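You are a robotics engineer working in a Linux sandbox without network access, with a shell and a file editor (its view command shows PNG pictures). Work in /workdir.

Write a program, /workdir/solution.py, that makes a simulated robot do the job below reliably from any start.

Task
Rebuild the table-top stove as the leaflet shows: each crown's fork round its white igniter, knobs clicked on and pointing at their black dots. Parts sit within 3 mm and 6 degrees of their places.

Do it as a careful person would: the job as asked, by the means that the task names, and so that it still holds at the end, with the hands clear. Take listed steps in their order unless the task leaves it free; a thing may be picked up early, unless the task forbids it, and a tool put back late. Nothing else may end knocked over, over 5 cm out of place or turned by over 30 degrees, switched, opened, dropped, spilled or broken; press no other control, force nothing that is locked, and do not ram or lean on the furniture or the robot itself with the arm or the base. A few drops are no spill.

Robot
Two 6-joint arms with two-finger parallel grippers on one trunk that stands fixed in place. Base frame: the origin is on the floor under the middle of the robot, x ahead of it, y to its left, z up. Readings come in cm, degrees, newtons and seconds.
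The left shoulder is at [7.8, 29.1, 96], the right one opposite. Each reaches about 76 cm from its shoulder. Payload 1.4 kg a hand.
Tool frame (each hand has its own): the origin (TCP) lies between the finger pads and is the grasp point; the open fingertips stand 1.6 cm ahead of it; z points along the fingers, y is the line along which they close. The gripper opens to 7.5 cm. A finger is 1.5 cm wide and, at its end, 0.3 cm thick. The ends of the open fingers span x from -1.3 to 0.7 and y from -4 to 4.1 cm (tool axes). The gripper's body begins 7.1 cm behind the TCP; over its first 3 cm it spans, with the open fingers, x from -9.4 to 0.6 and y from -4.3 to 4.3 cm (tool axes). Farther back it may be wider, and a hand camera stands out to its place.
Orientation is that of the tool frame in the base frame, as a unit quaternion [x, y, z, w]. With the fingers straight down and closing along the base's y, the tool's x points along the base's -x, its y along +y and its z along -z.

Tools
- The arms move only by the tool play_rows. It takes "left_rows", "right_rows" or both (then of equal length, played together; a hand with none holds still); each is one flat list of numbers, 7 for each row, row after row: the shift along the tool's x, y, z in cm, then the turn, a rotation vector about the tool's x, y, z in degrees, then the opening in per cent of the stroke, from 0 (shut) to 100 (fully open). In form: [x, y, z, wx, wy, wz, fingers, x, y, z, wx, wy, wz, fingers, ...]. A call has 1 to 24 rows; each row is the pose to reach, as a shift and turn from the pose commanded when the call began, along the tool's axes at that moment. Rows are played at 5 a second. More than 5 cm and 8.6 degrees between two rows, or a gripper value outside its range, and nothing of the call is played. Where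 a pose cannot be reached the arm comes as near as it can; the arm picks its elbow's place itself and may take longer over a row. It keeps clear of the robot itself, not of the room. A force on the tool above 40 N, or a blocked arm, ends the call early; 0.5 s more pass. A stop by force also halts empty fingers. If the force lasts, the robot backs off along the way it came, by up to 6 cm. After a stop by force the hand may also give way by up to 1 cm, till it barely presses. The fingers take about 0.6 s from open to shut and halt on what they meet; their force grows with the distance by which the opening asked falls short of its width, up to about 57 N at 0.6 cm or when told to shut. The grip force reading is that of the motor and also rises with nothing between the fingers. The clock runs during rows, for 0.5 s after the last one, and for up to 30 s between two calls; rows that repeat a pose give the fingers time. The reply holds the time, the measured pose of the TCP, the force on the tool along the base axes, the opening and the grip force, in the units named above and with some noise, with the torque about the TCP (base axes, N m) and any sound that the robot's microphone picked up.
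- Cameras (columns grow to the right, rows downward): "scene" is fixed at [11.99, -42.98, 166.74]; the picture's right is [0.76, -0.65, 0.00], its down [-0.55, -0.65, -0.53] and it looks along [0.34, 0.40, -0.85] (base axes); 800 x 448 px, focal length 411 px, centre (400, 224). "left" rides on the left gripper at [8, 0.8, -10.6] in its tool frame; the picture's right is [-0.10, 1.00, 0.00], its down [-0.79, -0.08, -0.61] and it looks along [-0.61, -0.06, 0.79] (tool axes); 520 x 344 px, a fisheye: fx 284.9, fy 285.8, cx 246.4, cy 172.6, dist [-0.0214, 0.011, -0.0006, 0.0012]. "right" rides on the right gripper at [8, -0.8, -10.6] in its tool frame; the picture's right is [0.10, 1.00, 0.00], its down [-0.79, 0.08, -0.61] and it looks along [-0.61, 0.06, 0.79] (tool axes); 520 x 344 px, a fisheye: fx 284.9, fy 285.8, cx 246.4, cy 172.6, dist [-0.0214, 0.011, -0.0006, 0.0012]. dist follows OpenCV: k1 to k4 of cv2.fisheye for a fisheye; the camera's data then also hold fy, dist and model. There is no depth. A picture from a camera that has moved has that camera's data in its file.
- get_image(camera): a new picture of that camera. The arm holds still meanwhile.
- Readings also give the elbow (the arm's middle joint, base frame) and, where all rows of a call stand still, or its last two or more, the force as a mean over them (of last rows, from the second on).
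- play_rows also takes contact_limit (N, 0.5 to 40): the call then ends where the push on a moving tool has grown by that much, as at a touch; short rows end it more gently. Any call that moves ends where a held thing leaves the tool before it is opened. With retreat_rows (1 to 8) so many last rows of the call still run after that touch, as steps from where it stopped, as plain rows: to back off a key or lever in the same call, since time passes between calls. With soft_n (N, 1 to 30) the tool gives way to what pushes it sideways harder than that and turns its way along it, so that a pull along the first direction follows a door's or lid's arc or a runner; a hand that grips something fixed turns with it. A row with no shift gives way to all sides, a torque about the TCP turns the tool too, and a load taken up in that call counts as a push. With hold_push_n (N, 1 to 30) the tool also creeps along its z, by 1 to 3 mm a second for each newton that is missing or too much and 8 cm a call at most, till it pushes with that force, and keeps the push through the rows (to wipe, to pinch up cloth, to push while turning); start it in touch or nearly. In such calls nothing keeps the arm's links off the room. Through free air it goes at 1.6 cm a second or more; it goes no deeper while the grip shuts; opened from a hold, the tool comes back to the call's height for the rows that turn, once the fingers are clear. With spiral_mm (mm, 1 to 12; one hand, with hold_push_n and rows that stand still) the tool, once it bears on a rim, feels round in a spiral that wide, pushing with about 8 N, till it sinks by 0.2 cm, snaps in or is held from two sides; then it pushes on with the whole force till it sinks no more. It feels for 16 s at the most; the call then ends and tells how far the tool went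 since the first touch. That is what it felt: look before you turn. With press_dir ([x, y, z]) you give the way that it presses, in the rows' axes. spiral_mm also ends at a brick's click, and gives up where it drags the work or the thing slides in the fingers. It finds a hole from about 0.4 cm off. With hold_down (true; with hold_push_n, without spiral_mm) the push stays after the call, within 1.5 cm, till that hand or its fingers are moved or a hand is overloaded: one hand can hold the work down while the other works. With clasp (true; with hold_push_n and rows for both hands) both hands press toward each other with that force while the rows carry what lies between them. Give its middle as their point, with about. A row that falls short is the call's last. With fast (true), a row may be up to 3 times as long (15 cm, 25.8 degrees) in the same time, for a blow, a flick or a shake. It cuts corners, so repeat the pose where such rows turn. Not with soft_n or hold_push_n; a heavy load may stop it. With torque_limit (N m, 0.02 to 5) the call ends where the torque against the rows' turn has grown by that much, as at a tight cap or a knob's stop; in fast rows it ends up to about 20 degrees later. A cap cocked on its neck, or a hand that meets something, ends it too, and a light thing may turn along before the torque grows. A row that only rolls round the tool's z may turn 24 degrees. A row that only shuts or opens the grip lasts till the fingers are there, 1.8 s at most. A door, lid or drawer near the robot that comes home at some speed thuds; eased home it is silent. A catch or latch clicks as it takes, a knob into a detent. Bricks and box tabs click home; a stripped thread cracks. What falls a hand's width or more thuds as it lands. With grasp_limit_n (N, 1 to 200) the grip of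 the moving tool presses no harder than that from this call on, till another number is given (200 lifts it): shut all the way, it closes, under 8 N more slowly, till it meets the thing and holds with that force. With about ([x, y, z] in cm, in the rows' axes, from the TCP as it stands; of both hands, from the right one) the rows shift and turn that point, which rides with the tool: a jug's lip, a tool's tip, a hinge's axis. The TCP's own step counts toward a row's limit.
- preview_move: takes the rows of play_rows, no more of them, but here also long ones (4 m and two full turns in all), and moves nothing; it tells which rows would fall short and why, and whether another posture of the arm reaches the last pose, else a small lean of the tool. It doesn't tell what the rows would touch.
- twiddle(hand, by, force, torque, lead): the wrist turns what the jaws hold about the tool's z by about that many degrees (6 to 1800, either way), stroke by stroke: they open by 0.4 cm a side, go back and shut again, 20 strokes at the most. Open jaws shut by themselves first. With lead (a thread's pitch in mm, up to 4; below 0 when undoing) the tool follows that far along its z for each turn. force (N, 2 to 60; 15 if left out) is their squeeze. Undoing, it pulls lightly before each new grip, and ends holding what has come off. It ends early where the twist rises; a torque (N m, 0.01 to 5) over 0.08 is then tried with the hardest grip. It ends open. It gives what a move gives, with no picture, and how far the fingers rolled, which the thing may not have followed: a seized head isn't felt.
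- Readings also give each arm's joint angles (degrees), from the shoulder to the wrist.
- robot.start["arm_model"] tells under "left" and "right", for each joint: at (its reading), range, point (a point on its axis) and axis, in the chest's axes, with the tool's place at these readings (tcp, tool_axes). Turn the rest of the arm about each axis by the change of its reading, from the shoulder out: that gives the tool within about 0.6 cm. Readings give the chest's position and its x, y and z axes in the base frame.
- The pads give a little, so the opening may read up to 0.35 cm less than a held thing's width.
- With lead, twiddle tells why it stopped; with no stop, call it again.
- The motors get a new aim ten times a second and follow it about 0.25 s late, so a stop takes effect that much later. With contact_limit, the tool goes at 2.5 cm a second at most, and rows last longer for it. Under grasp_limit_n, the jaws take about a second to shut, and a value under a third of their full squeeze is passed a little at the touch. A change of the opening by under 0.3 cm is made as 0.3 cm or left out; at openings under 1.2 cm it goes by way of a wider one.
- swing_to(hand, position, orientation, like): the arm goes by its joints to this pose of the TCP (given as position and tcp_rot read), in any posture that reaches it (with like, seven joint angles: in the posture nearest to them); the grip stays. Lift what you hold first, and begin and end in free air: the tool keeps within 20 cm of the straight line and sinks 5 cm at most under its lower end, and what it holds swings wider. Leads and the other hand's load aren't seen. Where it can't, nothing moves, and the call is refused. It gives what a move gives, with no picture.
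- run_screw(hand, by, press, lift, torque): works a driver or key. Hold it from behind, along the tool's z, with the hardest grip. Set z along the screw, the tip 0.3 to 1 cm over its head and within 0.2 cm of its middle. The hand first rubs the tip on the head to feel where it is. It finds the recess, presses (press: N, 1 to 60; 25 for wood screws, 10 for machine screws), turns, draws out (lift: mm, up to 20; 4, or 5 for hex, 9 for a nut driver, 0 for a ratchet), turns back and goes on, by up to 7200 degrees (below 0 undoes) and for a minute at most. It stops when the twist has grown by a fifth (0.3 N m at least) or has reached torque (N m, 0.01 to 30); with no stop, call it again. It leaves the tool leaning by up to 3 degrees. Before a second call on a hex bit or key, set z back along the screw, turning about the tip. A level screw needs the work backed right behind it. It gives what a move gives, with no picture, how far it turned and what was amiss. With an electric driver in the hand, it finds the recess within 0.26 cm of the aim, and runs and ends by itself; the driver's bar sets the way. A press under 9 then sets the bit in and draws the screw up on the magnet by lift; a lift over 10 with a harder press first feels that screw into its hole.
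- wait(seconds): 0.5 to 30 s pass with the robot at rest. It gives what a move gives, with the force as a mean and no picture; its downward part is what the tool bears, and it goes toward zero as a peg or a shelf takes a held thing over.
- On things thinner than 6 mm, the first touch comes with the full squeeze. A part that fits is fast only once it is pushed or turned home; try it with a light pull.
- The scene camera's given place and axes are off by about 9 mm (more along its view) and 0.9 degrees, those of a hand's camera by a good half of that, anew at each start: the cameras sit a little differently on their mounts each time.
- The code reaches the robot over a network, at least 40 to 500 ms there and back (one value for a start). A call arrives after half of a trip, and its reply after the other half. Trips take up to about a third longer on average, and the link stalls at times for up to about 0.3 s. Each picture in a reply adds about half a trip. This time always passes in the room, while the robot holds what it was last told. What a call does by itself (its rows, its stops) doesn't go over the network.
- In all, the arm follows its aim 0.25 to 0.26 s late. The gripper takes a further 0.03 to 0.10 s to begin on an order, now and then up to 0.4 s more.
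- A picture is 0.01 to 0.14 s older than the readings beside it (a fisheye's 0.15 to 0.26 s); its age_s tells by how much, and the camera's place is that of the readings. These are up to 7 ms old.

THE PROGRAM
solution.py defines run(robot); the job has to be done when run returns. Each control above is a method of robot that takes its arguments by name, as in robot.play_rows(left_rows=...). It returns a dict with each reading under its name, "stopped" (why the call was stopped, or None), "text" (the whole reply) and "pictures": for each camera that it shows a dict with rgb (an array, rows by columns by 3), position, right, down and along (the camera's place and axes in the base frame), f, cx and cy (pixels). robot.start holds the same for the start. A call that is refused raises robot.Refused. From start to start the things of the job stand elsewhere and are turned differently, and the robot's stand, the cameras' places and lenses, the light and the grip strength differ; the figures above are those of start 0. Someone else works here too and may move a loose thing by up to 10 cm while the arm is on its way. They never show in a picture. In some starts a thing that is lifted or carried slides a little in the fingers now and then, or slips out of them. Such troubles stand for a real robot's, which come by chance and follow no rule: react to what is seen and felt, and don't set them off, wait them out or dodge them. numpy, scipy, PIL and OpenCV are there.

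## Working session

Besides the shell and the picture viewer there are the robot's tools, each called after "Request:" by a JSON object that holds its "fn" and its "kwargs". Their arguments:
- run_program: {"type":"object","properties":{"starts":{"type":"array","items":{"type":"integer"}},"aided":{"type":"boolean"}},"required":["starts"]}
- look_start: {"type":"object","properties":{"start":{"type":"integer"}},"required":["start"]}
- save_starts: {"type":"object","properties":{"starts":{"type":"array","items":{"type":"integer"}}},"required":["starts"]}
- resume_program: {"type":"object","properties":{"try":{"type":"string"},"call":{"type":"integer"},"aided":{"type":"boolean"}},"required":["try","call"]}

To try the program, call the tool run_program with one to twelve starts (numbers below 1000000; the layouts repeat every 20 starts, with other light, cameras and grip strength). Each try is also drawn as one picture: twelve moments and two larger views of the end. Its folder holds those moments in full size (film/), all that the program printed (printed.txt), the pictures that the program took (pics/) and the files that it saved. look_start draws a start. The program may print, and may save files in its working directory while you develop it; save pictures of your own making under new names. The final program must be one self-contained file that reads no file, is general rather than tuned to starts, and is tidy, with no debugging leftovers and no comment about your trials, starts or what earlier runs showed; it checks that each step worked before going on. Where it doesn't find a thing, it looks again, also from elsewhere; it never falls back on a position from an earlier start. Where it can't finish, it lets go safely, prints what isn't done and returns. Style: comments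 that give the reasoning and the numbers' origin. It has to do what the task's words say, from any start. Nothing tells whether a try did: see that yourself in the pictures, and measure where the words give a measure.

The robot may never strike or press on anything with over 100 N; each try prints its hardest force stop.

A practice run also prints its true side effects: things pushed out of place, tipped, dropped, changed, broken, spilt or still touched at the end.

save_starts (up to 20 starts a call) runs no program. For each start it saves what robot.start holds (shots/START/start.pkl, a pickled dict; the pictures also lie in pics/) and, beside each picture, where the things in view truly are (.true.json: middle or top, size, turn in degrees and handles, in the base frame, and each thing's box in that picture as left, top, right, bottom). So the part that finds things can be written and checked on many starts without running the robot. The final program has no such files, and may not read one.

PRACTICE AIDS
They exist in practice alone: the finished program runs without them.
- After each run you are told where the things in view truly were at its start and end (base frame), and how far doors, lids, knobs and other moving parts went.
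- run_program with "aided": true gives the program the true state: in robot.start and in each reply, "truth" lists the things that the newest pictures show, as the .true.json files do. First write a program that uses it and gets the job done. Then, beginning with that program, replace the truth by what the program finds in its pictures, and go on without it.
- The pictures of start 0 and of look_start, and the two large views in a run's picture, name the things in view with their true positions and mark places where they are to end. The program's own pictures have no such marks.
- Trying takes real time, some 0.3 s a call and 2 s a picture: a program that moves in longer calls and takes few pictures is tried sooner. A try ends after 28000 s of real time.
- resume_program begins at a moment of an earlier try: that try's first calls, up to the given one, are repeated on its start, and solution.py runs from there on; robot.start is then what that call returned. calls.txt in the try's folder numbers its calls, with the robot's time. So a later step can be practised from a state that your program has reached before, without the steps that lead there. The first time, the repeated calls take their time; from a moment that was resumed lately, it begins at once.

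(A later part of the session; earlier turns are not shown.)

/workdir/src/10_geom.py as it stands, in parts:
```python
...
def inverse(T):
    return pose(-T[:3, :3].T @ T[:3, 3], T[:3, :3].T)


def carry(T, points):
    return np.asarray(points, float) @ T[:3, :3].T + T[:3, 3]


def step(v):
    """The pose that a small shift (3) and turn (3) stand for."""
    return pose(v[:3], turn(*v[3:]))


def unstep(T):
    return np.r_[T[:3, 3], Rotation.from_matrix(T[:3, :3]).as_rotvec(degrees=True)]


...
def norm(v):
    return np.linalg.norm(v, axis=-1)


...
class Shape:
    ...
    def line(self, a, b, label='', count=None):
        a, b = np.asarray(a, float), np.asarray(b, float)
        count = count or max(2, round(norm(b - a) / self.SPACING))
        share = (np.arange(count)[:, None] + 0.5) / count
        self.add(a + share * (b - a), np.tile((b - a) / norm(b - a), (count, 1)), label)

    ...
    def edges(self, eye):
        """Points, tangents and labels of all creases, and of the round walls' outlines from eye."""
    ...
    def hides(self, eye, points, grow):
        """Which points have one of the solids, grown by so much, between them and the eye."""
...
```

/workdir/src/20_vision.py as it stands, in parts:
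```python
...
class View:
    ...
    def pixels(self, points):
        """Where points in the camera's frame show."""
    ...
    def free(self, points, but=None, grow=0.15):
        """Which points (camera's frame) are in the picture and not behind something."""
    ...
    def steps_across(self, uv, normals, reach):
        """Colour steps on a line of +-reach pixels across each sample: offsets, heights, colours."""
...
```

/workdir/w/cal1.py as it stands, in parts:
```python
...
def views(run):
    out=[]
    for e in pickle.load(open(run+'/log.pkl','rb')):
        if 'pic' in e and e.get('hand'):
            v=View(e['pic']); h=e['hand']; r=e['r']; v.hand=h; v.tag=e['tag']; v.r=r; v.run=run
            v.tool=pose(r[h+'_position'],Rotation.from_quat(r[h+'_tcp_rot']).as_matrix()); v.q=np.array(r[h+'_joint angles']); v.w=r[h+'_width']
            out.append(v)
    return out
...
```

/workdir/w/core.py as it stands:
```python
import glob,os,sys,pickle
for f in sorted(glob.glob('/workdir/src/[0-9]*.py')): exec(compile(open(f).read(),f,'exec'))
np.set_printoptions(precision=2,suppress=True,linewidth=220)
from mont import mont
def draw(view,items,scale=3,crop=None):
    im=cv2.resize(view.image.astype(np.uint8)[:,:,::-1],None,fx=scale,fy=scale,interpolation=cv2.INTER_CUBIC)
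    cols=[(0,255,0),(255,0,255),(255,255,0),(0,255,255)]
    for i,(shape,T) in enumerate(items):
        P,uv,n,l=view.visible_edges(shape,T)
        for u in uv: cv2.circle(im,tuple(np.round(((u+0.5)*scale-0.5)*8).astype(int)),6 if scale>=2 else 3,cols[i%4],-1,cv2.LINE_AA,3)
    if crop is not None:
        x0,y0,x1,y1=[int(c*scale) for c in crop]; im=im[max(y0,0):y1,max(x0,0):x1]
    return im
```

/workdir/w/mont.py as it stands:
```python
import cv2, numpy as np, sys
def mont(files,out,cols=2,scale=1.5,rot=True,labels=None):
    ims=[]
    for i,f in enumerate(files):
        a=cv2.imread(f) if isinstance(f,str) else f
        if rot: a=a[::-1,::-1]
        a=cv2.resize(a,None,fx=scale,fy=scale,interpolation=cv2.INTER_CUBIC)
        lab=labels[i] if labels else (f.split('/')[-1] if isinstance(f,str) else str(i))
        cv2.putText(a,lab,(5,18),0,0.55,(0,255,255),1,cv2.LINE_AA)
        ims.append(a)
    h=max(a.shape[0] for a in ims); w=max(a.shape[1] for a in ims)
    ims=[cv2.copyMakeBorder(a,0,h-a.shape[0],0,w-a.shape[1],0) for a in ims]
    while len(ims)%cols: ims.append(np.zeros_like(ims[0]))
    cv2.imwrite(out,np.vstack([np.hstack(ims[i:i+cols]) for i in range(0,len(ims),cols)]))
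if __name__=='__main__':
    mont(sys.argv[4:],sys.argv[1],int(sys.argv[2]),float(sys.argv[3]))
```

View /workdir/w/a.png

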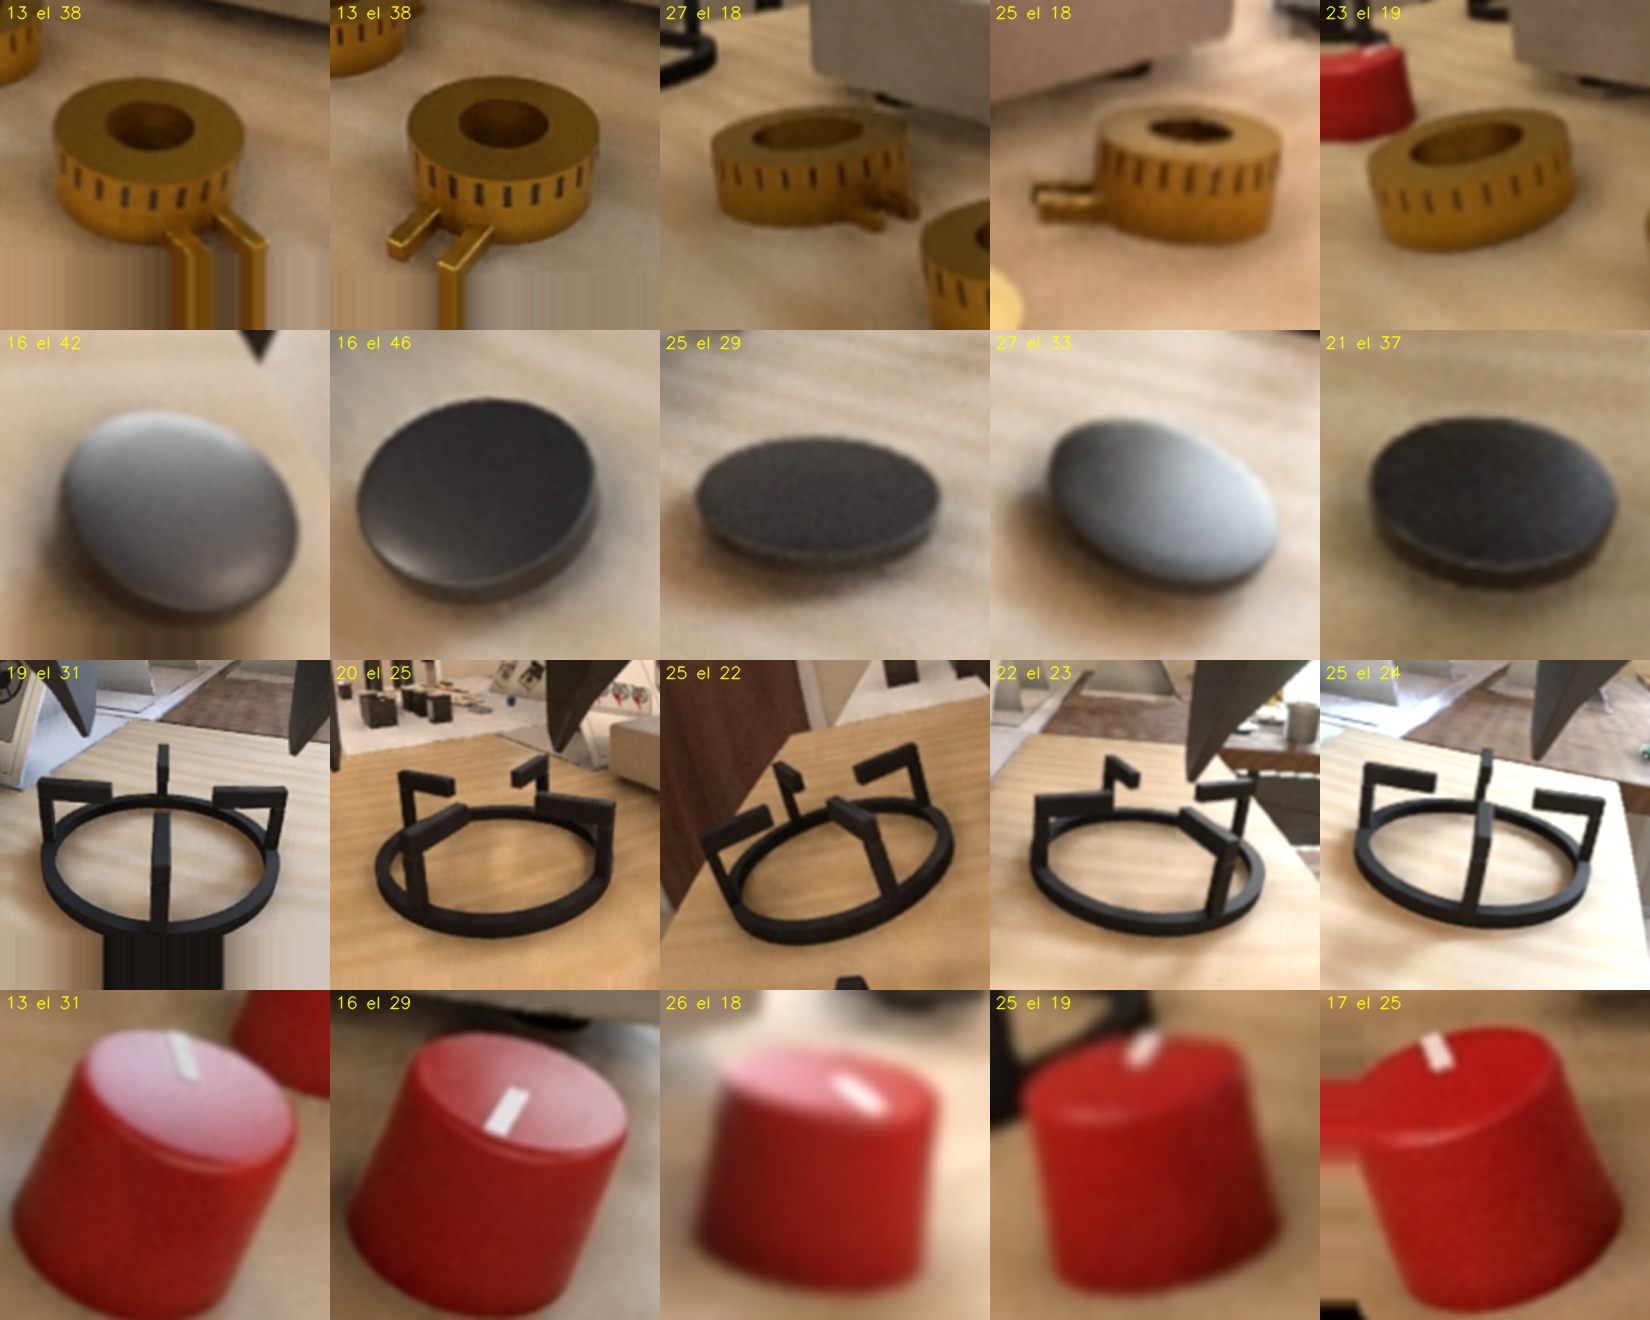

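```bash
cd /workdir/w; cat > fing.py <<'EOF'
from cal1 import *
V=views('../runs/006_start7')
def grid(im,sc):
    for x in range(0,520,20):
        cv2.line(im,(int((x+.5)*sc),0),(int((x+.5)*sc),8),(0,255,255),1); cv2.putText(im,str(x),(int(x*sc)-10,20),0,0.35,(0,255,255),1)
    for y in range(0,344,20):
        cv2.line(im,(0,int((y+.5)*sc)),(8,int((y+.5)*sc)),(0,255,255),1); cv2.putText(im,str(y),(10,int(y*sc)+4),0,0.35,(0,255,255),1)
    return im
ims=[]
m=np.mean([v.image for v in V if v.hand=='left' and v.w>7.4],0)
a=(255*(m/255)**0.55).astype(np.uint8)[:,:,::-1]
ims.append(grid(cv2.resize(a,None,fx=3,fy=3,interpolation=cv2.INTER_CUBIC),3))
im=cv2.imread('../shots/13/pics/000_scene.png')[30:260,440:700]
b=cv2.resize((255*(im/255.)**0.55).astype(np.uint8),None,fx=3,fy=3,interpolation=cv2.INTER_CUBIC)
im=cv2.imread('../shots/11/pics/000_scene.png')[0:230,150:410]
c=cv2.resize((255*(im/255.)**0.55).astype(np.uint8),None,fx=3,fy=3,interpolation=cv2.INTER_CUBIC)
cv2.imwrite('a.png',np.vstack([ims[0][300:],np.hstack([b,c])]))
v=[v for v in V if v.hand=='left'][0]
Tc=inverse(v.told)@v.tool
for p in [(0.7,3.75,1.6),(0.7,-3.75,1.6),(0.7,3.75,-7.1),(0.7,-3.75,-7.1),(-1.3,3.75,0.6)]: print(p,v.pixels(carry(Tc,p)))
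EOF
python3 fing.py
```

```text
(0.7, 3.75, 1.6) [317.66 132.14]
(0.7, -3.75, 1.6) [170.79 144.67]
(0.7, 3.75, -7.1) [373.26 290.72]
(0.7, -3.75, -7.1) [118.84 301.34]
(-1.3, 3.75, 0.6) [319.73 175.86]
```

View /workdir/w/a.png

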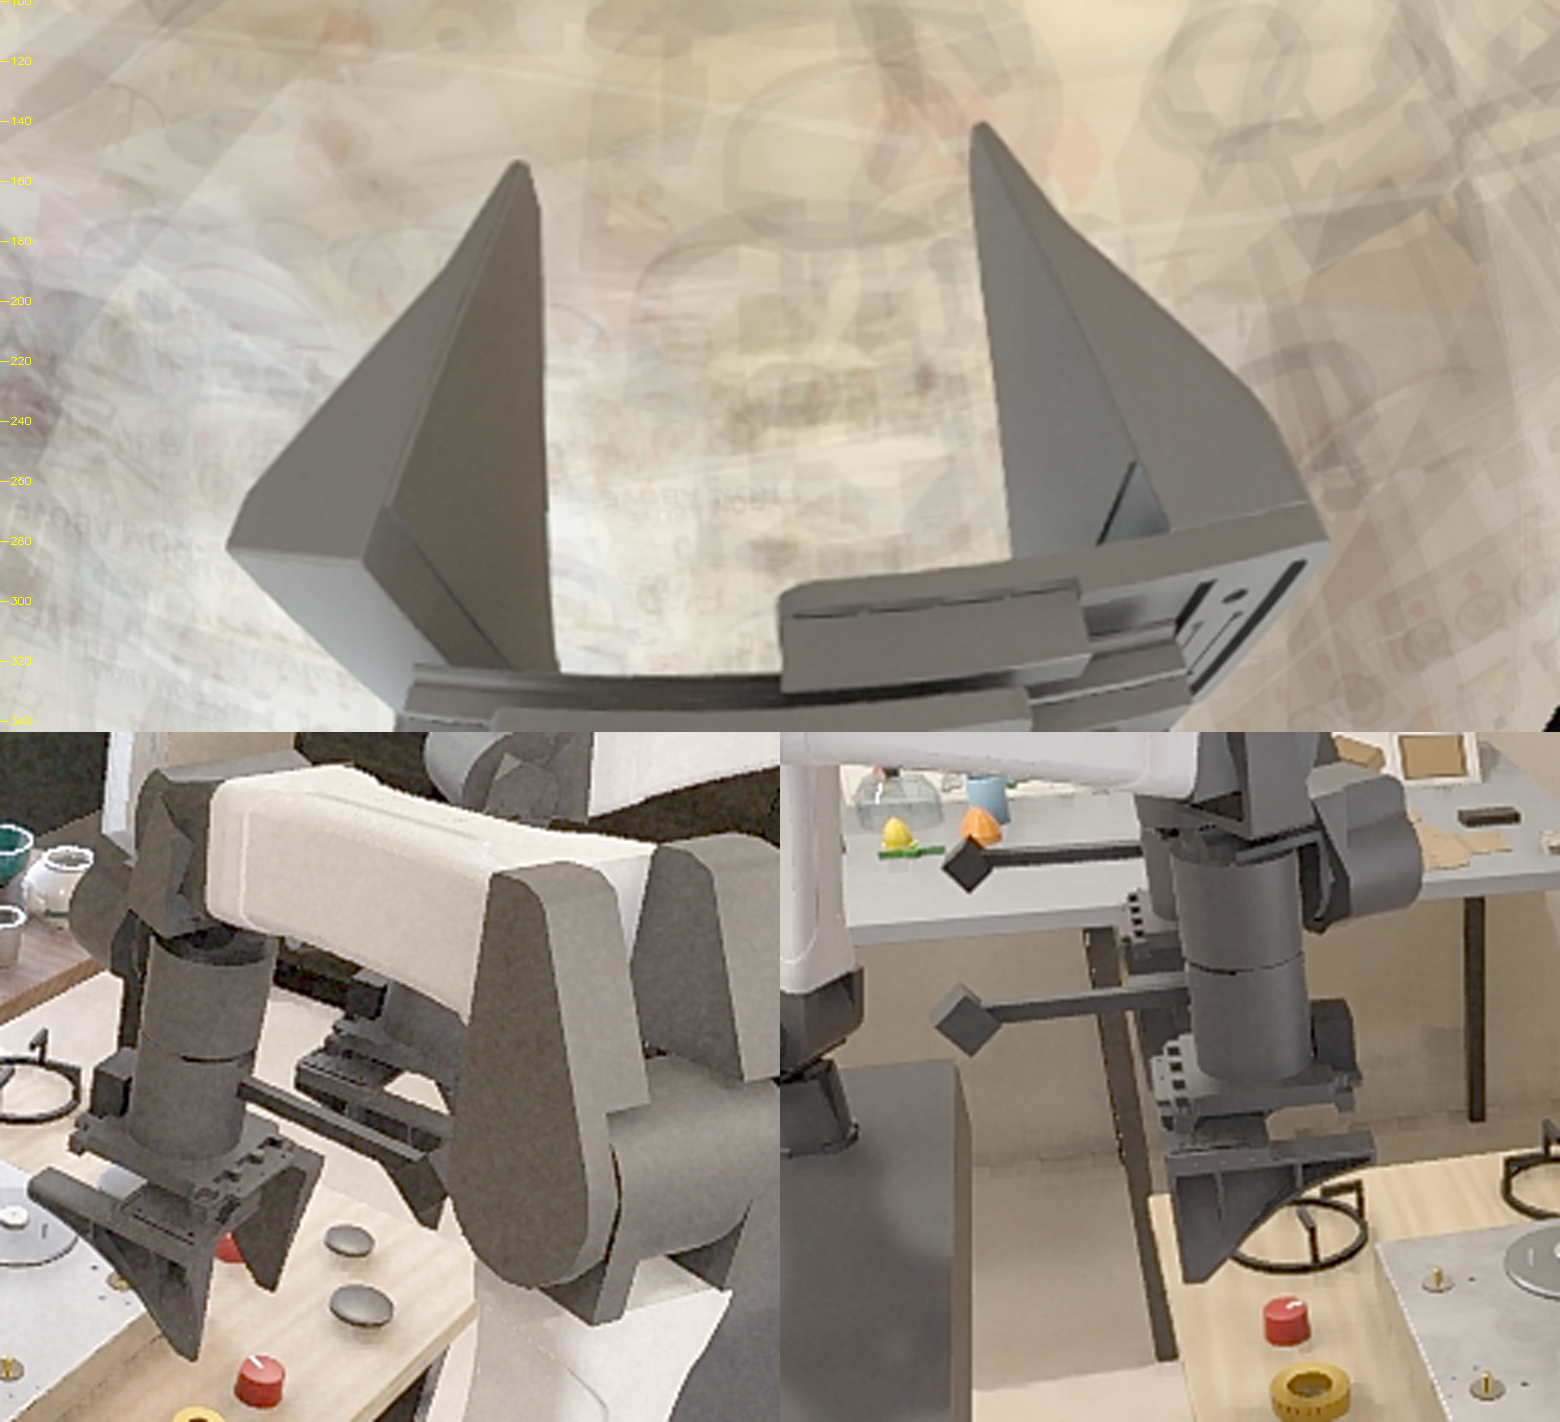

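```bash
cd /workdir/w; cat > gcal.py <<'EOF'
from core import *
def calib(items,make,G,free,iters=5,reach=4,verbose=True,sig=0.15,wide=1.6):
    """items: dicts with views=[(view,A,arg)], T ; model in camera = A@T ; W, T0 prior on T"""
    for it in range(iters):
        cache={}
        def get(arg):
            if arg not in cache: cache[arg]=(make(G,arg),[make({**G,k:G[k]+1e-3},arg) for k in free])
            return cache[arg]
        Hs=np.eye(len(free))/sig**2; gs=np.zeros(len(free)); keep=[]; stats={}
        for o in items:
            W=o.get('W',np.eye(6)*1e-2); x0=unstep(inverse(o['T0'])@o['T']) if 'T0' in o else np.zeros(6)
            A=W.copy(); a=-W@x0; B=np.zeros((6,len(free)))
            for v,Av,arg in o['views']:
                S,Sp=get(arg); T=Av@o['T']; eye=inverse(T)[:3,3]
                P,tn,lab=S.edges(eye)
                k=v.free(carry(T,P),but=o.get('but')); k[k]=~S.hides(eye,P[k],-0.02)
                if k.sum()<12: continue
                uv=v.pixels(carry(T,P[k])); al=v.pixels(carry(T,P[k]+0.01*tn[k]))-uv; al/=norm(al)[:,None]+1e-12; n=al[:,::-1]*(1,-1)
                Jp=np.stack([((v.pixels(carry(T@step(d),P[k]))-uv)*n).sum(1)/1e-3 for d in np.eye(6)*1e-3],1)
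                Jg=np.stack([((v.pixels(carry(T,s.edges(eye)[0][k]))-uv)*n).sum(1)/1e-3 for s in Sp],1)
                off,h,c=v.steps_across(uv,n,reach); w=h**2/(h**2+25)
                width=wide if it<iters//2 else 0.9
                near=w*np.exp(-0.5*(off/width)**2); tot=near.sum(1)+0.25; sure=near.sum(1)/tot; r=(near*off).sum(1)/(near.sum(1)+1e-9)
                A+=(Jp.T*sure)@Jp; B+=(Jp.T*sure)@Jg; a+=(Jp.T*sure)@r
                Hs+=(Jg.T*sure)@Jg; gs+=(Jg.T*sure)@r
                for l in set(lab[k]):
                    m=lab[k]==l; stats.setdefault(l,[]).append((m.sum(),near[m].max(1).mean(),(sure[m]*r[m]).sum()/(sure[m].sum()+1e-9),(sure[m]*r[m]**2).sum()/(sure[m].sum()+1e-9)))
            Ai=np.linalg.inv(A); Hs-=B.T@Ai@B; gs-=B.T@Ai@a; keep.append((o,Ai,B,a))
        d=np.linalg.solve(Hs,gs)
        for i,k in enumerate(free): G[k]+=d[i]
        for o,Ai,B,a in keep: o['T']=o['T']@step(Ai@(a-B@d))
        if verbose and it in(iters//2-1,iters-1): print(it,' '.join(f'{k}={G[k]:.3f}' for k in free))
    if verbose:
        out=[]
        for l,a in sorted(stats.items()):
            a=np.array(a); n=a[:,0]; out.append(f'{l}: sup {np.average(a[:,1],weights=n):.2f} b {np.average(a[:,2],weights=n):.2f} sd {np.sqrt(np.average(a[:,2]**2,weights=n)):.2f} rms {np.sqrt(np.average(a[:,3],weights=n)):.2f}')
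        print(' | '.join(out))
    return G
EOF
cat > fcal.py <<'EOF'
from cal1 import *
from gcal import calib
from scipy.optimize import least_squares
V=views('../runs/006_start7'); v=[v for v in V if v.hand=='left'][0]; Tc=inverse(v.told)@v.tool
F=dict(c=0,xf=0.65,xb=0.65,zt=1.6,t0=0.2,z1=-0.6,t1=0.5,z2=-4.5,t2=1.6,z3=-6,t3=1.85,x4=-0.5,x5=-1.6,x6=-4,x7=-7,zs=-5.6)
def px(u,w): return np.array([(u+.5)/3-.5,(w+300+.5)/3-.5])
def rs(x):
    f=dict(F); f.update(zip(['t0','z1','t1','z2','t2','z3','t3'],x[6:])); T=Tc@step(x[:6]); w=3.745
    obs=[((.65,-w-f['t0']/2,1.6),px(520,160)),((.65,w+f['t0']/2,1.6),px(981,121)),((.65,-w-f['t1'],f['z1']),px(444,270)),((.65,w+f['t1'],f['z1']),px(1060,220)),((.65,w+f['t2'],f['z2']),px(1255,392)),((.65,-w-f['t3'],f['z3']),px(226,547)),((.65,-w,f['z3']),px(362,558)),((.65,w+f['t3'],f['z3']),px(1310,500)),((.65,w,f['z3']),px(1168,528))]
    return np.r_[np.concatenate([v.pixels(carry(T,p))-u for p,u in obs]),x[:3]/.5,x[3:6]/.5,(x[6]-.2)/.05]
r=least_squares(rs,np.r_[np.zeros(6),.2,-.6,.5,-4.5,1.6,-6,1.85]); print(r.x,r.fun)
F.update(zip(['t0','z1','t1','z2','t2','z3','t3'],r.x[6:]))
T=Tc@step(r.x[:6])
for u in(px(539,205),px(545,400),px(550,580),px(970,175),px(990,380),px(1012,555)):
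    y=-3.745 if u[0]<250 else 3.745
    print(least_squares(lambda a:v.pixels(carry(T,(a[0],y,a[1])))-u,[0,0]).x)
EOF
python3 fcal.py
```

```text
[ 0.36  0.31 -1.08 -0.24 -2.18  0.38  0.07 -1.22  0.34 -4.44  1.71 -5.88  1.75] [-2.39 -2.02  3.13 -0.9   0.78 -1.3   0.9   1.23  0.   -0.    0.33  0.86  0.53  2.26  0.04 -1.51 -3.26 -0.16  0.71  0.62 -2.16 -0.48 -4.35  0.76 -2.69]
[-0.7  2.1]
[-3.01 -0.3 ]
[-4.81 -2.75]
[-1.    2.52]
[-3.4 -0.1]
[-4.66 -2.83]
```

```bash
cd /workdir/w; cat > fing2.py <<'EOF'
from cal1 import *
V=views('../runs/006_start7')
ims=[]
for tags in (('high2',),('v6',),('v1','v4'),('v3',)):
    W=[v for v in V if v.hand=='left' and v.tag in tags]; m=np.mean([v.image for v in W],0); print(W[0].w)
    a=(255*(m/255)**0.55).astype(np.uint8)[120:320,90:430,::-1]
    ims.append(a)
mont(ims,'a.png',2,2.5,rot=False)
EOF
python3 fing2.py
```

```text
0.0
0.61
3.8
5.21
```

View /workdir/w/a.png

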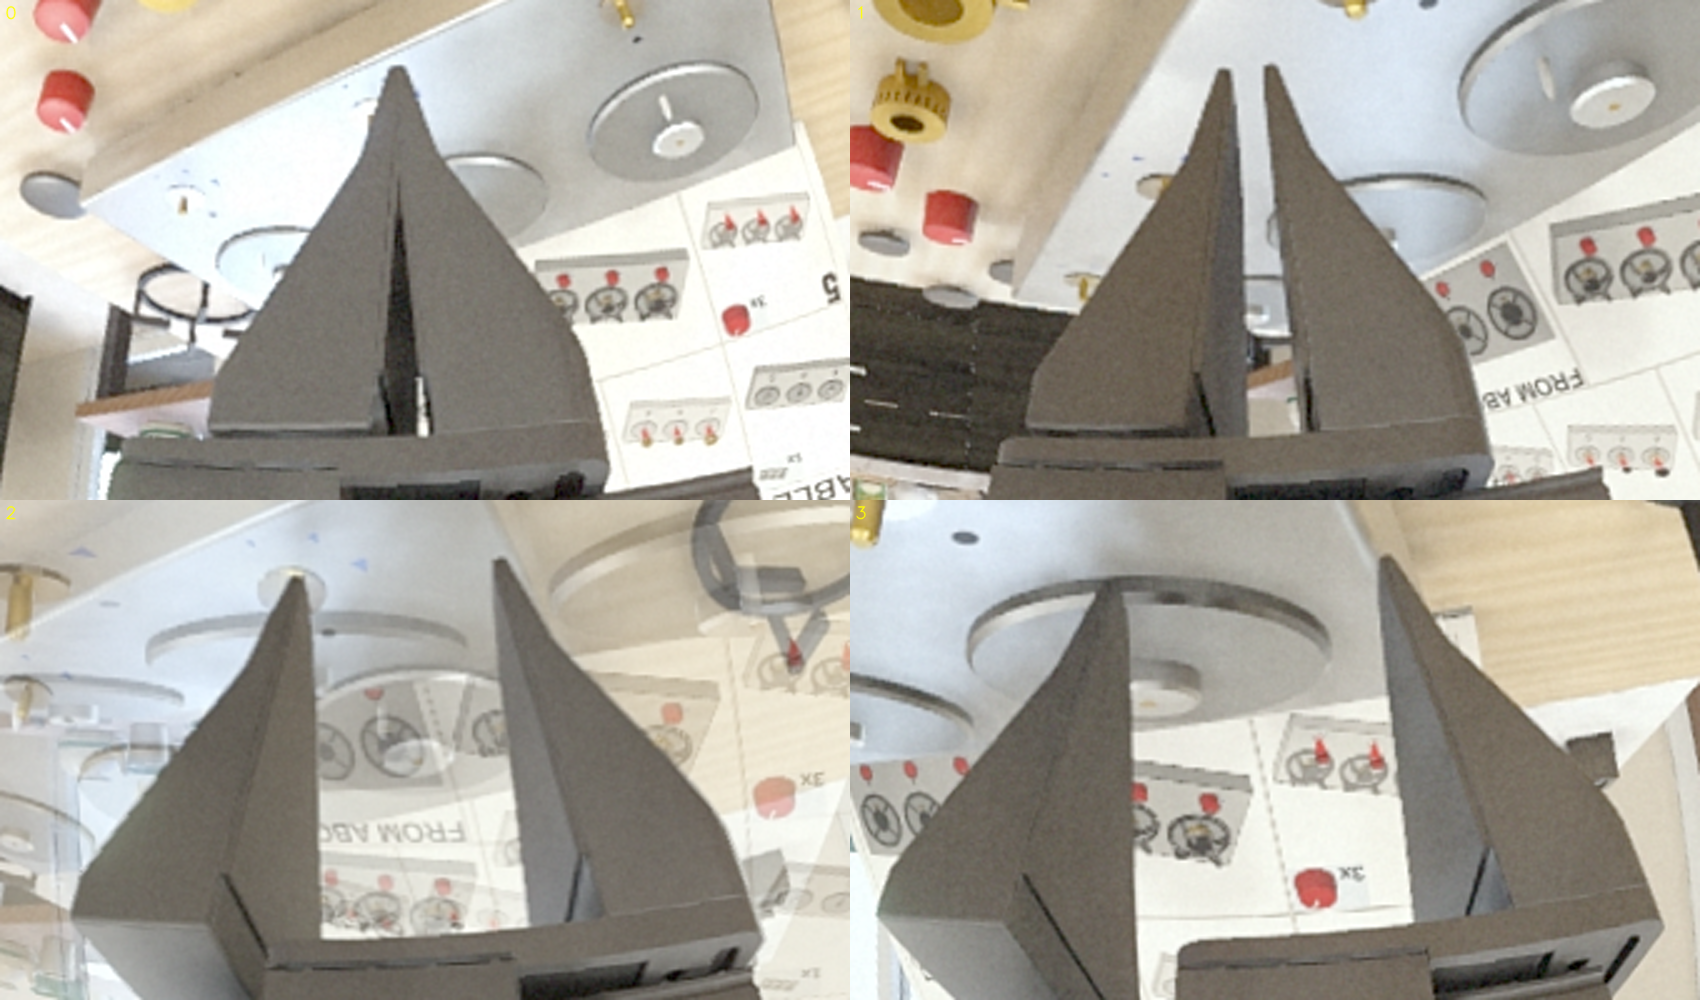

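```bash
cd /workdir && ls . src w runs | head -120 && cat src/00_head.py src/10_geom.py
```

```text
.:
pics
runs
shots
solution.py
src
start0
w

runs:
002_start11
003_start0
004_start0
005_start0
006_start1
006_start13
006_start2
006_start4
006_start7
006_start9

src:
00_head.py
10_geom.py
20_vision.py

w:
a.png
b.png
ba1.py
cal1.py
cal2.py
cal3.py
cam.py
core.py
crops.py
e2.py
e3.py
e4.py
fcal.py
fing.py
fing2.py
g2.pkl
g3.pkl
gcal.py
kin.py
lg.py
m0.png
m10.png
mont.py
poses1.pkl
t1.py
xlib.py
import cv2
import numpy as np
from scipy.ndimage import gaussian_filter1d
from scipy.spatial import ConvexHull
from scipy.spatial.transform import Rotation


# ----------------------------------------------------------------------------------------------
# Poses: 4 x 4 matrices, lengths in cm, angles in degrees.
# ----------------------------------------------------------------------------------------------

def pose(position=(0, 0, 0), axes=None):
    T = np.eye(4)
    T[:3, 3] = position
    if axes is not None:
        T[:3, :3] = axes
    return T


def turn(x=0.0, y=0.0, z=0.0):
    """The rotation matrix of a rotation vector."""
    return cv2.Rodrigues(np.radians([x, y, z]))[0]


def upright(x, y, z, yaw=0.0):
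    return pose((x, y, z), turn(z=yaw))


def inverse(T):
    return pose(-T[:3, :3].T @ T[:3, 3], T[:3, :3].T)


def carry(T, points):
    return np.asarray(points, float) @ T[:3, :3].T + T[:3, 3]


def step(v):
    """The pose that a small shift (3) and turn (3) stand for."""
    return pose(v[:3], turn(*v[3:]))


def unstep(T):
    return np.r_[T[:3, 3], Rotation.from_matrix(T[:3, :3]).as_rotvec(degrees=True)]


def shifted(T, by):
    return pose(by) @ T


def yaw_of(T):
    return np.degrees(np.arctan2(T[1, 0], T[0, 0]))


def lean_of(T):
    return np.degrees(np.arccos(np.clip(T[2, 2], -1, 1)))


def wrap(angle, period=360.0):
    return (angle + period / 2) % period - period / 2


def norm(v):
    return np.linalg.norm(v, axis=-1)


def bearing(v):
    return np.degrees(np.arctan2(v[1], v[0]))


def level(angle):
    """The level unit vector with this bearing."""
    return np.array([np.cos(np.radians(angle)), np.sin(np.radians(angle)), 0.0])


# ----------------------------------------------------------------------------------------------
# Shapes: convex solids (for what hides and what touches) and the edges that a camera sees.
# ----------------------------------------------------------------------------------------------

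class Shape:
    SPACING = 0.25  # between the samples on an edge: about 5 pixels at the grasp point

    def __init__(self):
        self.solids, self.corners, self.walls = [], [], []
        self.points, self.tangents, self.insides = np.zeros((3, 0, 3))
        self.labels = np.zeros(0, object)

    def solid(self, corners):
        planes = ConvexHull(corners).equations
        self.solids.append(planes[np.unique(planes.round(4) + 0.0, axis=0, return_index=True)[1]])
        self.corners.append(np.asarray(corners, float))

    def box(self, low, high, place=np.eye(4)):
        self.solid(carry(place, [(x, y, z) for x, _, _ in (low, high) for _, y, _ in (low, high)
                                 for _, _, z in (low, high)]))

    def add(self, points, tangents, label):
        self.points = np.vstack([self.points, points])
        self.tangents = np.vstack([self.tangents, tangents])
        self.labels = np.r_[self.labels, np.full(len(points), label, object)]

    def line(self, a, b, label='', count=None):
        a, b = np.asarray(a, float), np.asarray(b, float)
        count = count or max(2, round(norm(b - a) / self.SPACING))
        share = (np.arange(count)[:, None] + 0.5) / count
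        self.add(a + share * (b - a), np.tile((b - a) / norm(b - a), (count, 1)), label)

    def circle(self, x, y, z, radius, label='', count=None):
        count = count or max(12, round(2 * np.pi * radius / self.SPACING))
        a = (np.arange(count) + 0.5) * 2 * np.pi / count
        self.add(np.c_[x + radius * np.cos(a), y + radius * np.sin(a), np.full(count, z)],
                 np.c_[-np.sin(a), np.cos(a), 0 * a], label)

    def lathe(self, x, y, profile, label='', circles=None, walls=(0,), counts=None):
        """A convex solid of revolution from its (radius, height) corners, foot first."""
        a = np.arange(16) * np.pi / 8
        self.solid(np.vstack([np.c_[x + r * np.cos(a), y + r * np.sin(a), np.full(16, z)] for r, z in profile]))
        for i in range(len(profile)) if circles is None else circles:
            self.circle(x, y, profile[i][1], profile[i][0], f'{label}{i}', counts)
        self.walls += [(x, y, *profile[i], *profile[i + 1], f'{label} wall') for i in walls]

    def edges(self, eye):
        """Points, tangents and labels of all creases, and of the round walls' outlines from eye."""
        P, T, L = [self.points], [self.tangents], [self.labels]
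        share = np.array([[0.15], [0.38], [0.62], [0.85]])
        for x, y, r0, z0, r1, z1, label in self.walls:
            away = eye[:2] - (x, y)
            reach = r0 + (r1 - r0) * (eye[2] - z0) / (z1 - z0)
            half = np.degrees(np.arccos(np.clip(reach / norm(away), -1, 1)))
            for side in (-1, 1):
                out = level(bearing(away) + side * half)
                a, b = (x, y, z0) + r0 * out, (x, y, z1) + r1 * out
                P.append(a + share * (b - a))
                T.append(np.tile(side * (b - a) / norm(b - a), (4, 1)))
                L.append(np.full(4, label, object))
        return np.vstack(P), np.vstack(T), np.concatenate(L)

    def hides(self, eye, points, grow):
        """Which points have one of the solids, grown by so much, between them and the eye."""
        hidden = np.zeros(len(points), bool)
        rays = eye - points
        for planes in self.solids:
            outside = points @ planes[:, :3].T + planes[:, 3] - grow
            rate = rays @ planes[:, :3].T
            crossing = -outside / np.where(np.abs(rate) < 1e-9, 1e-9, rate)
            enters = np.where(rate < -1e-9, crossing, 0).max(1)
            leaves = np.where(rate < -1e-9, 1, crossing).min(1)
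            hidden |= np.maximum(enters, 0) < np.minimum(leaves, 1)
        return hidden

    def distance(self, points):
        """A lower bound of each point's distance from the solids; negative inside."""
        return np.min([(points @ p[:, :3].T + p[:, 3]).max(-1) for p in self.solids], axis=0)
```

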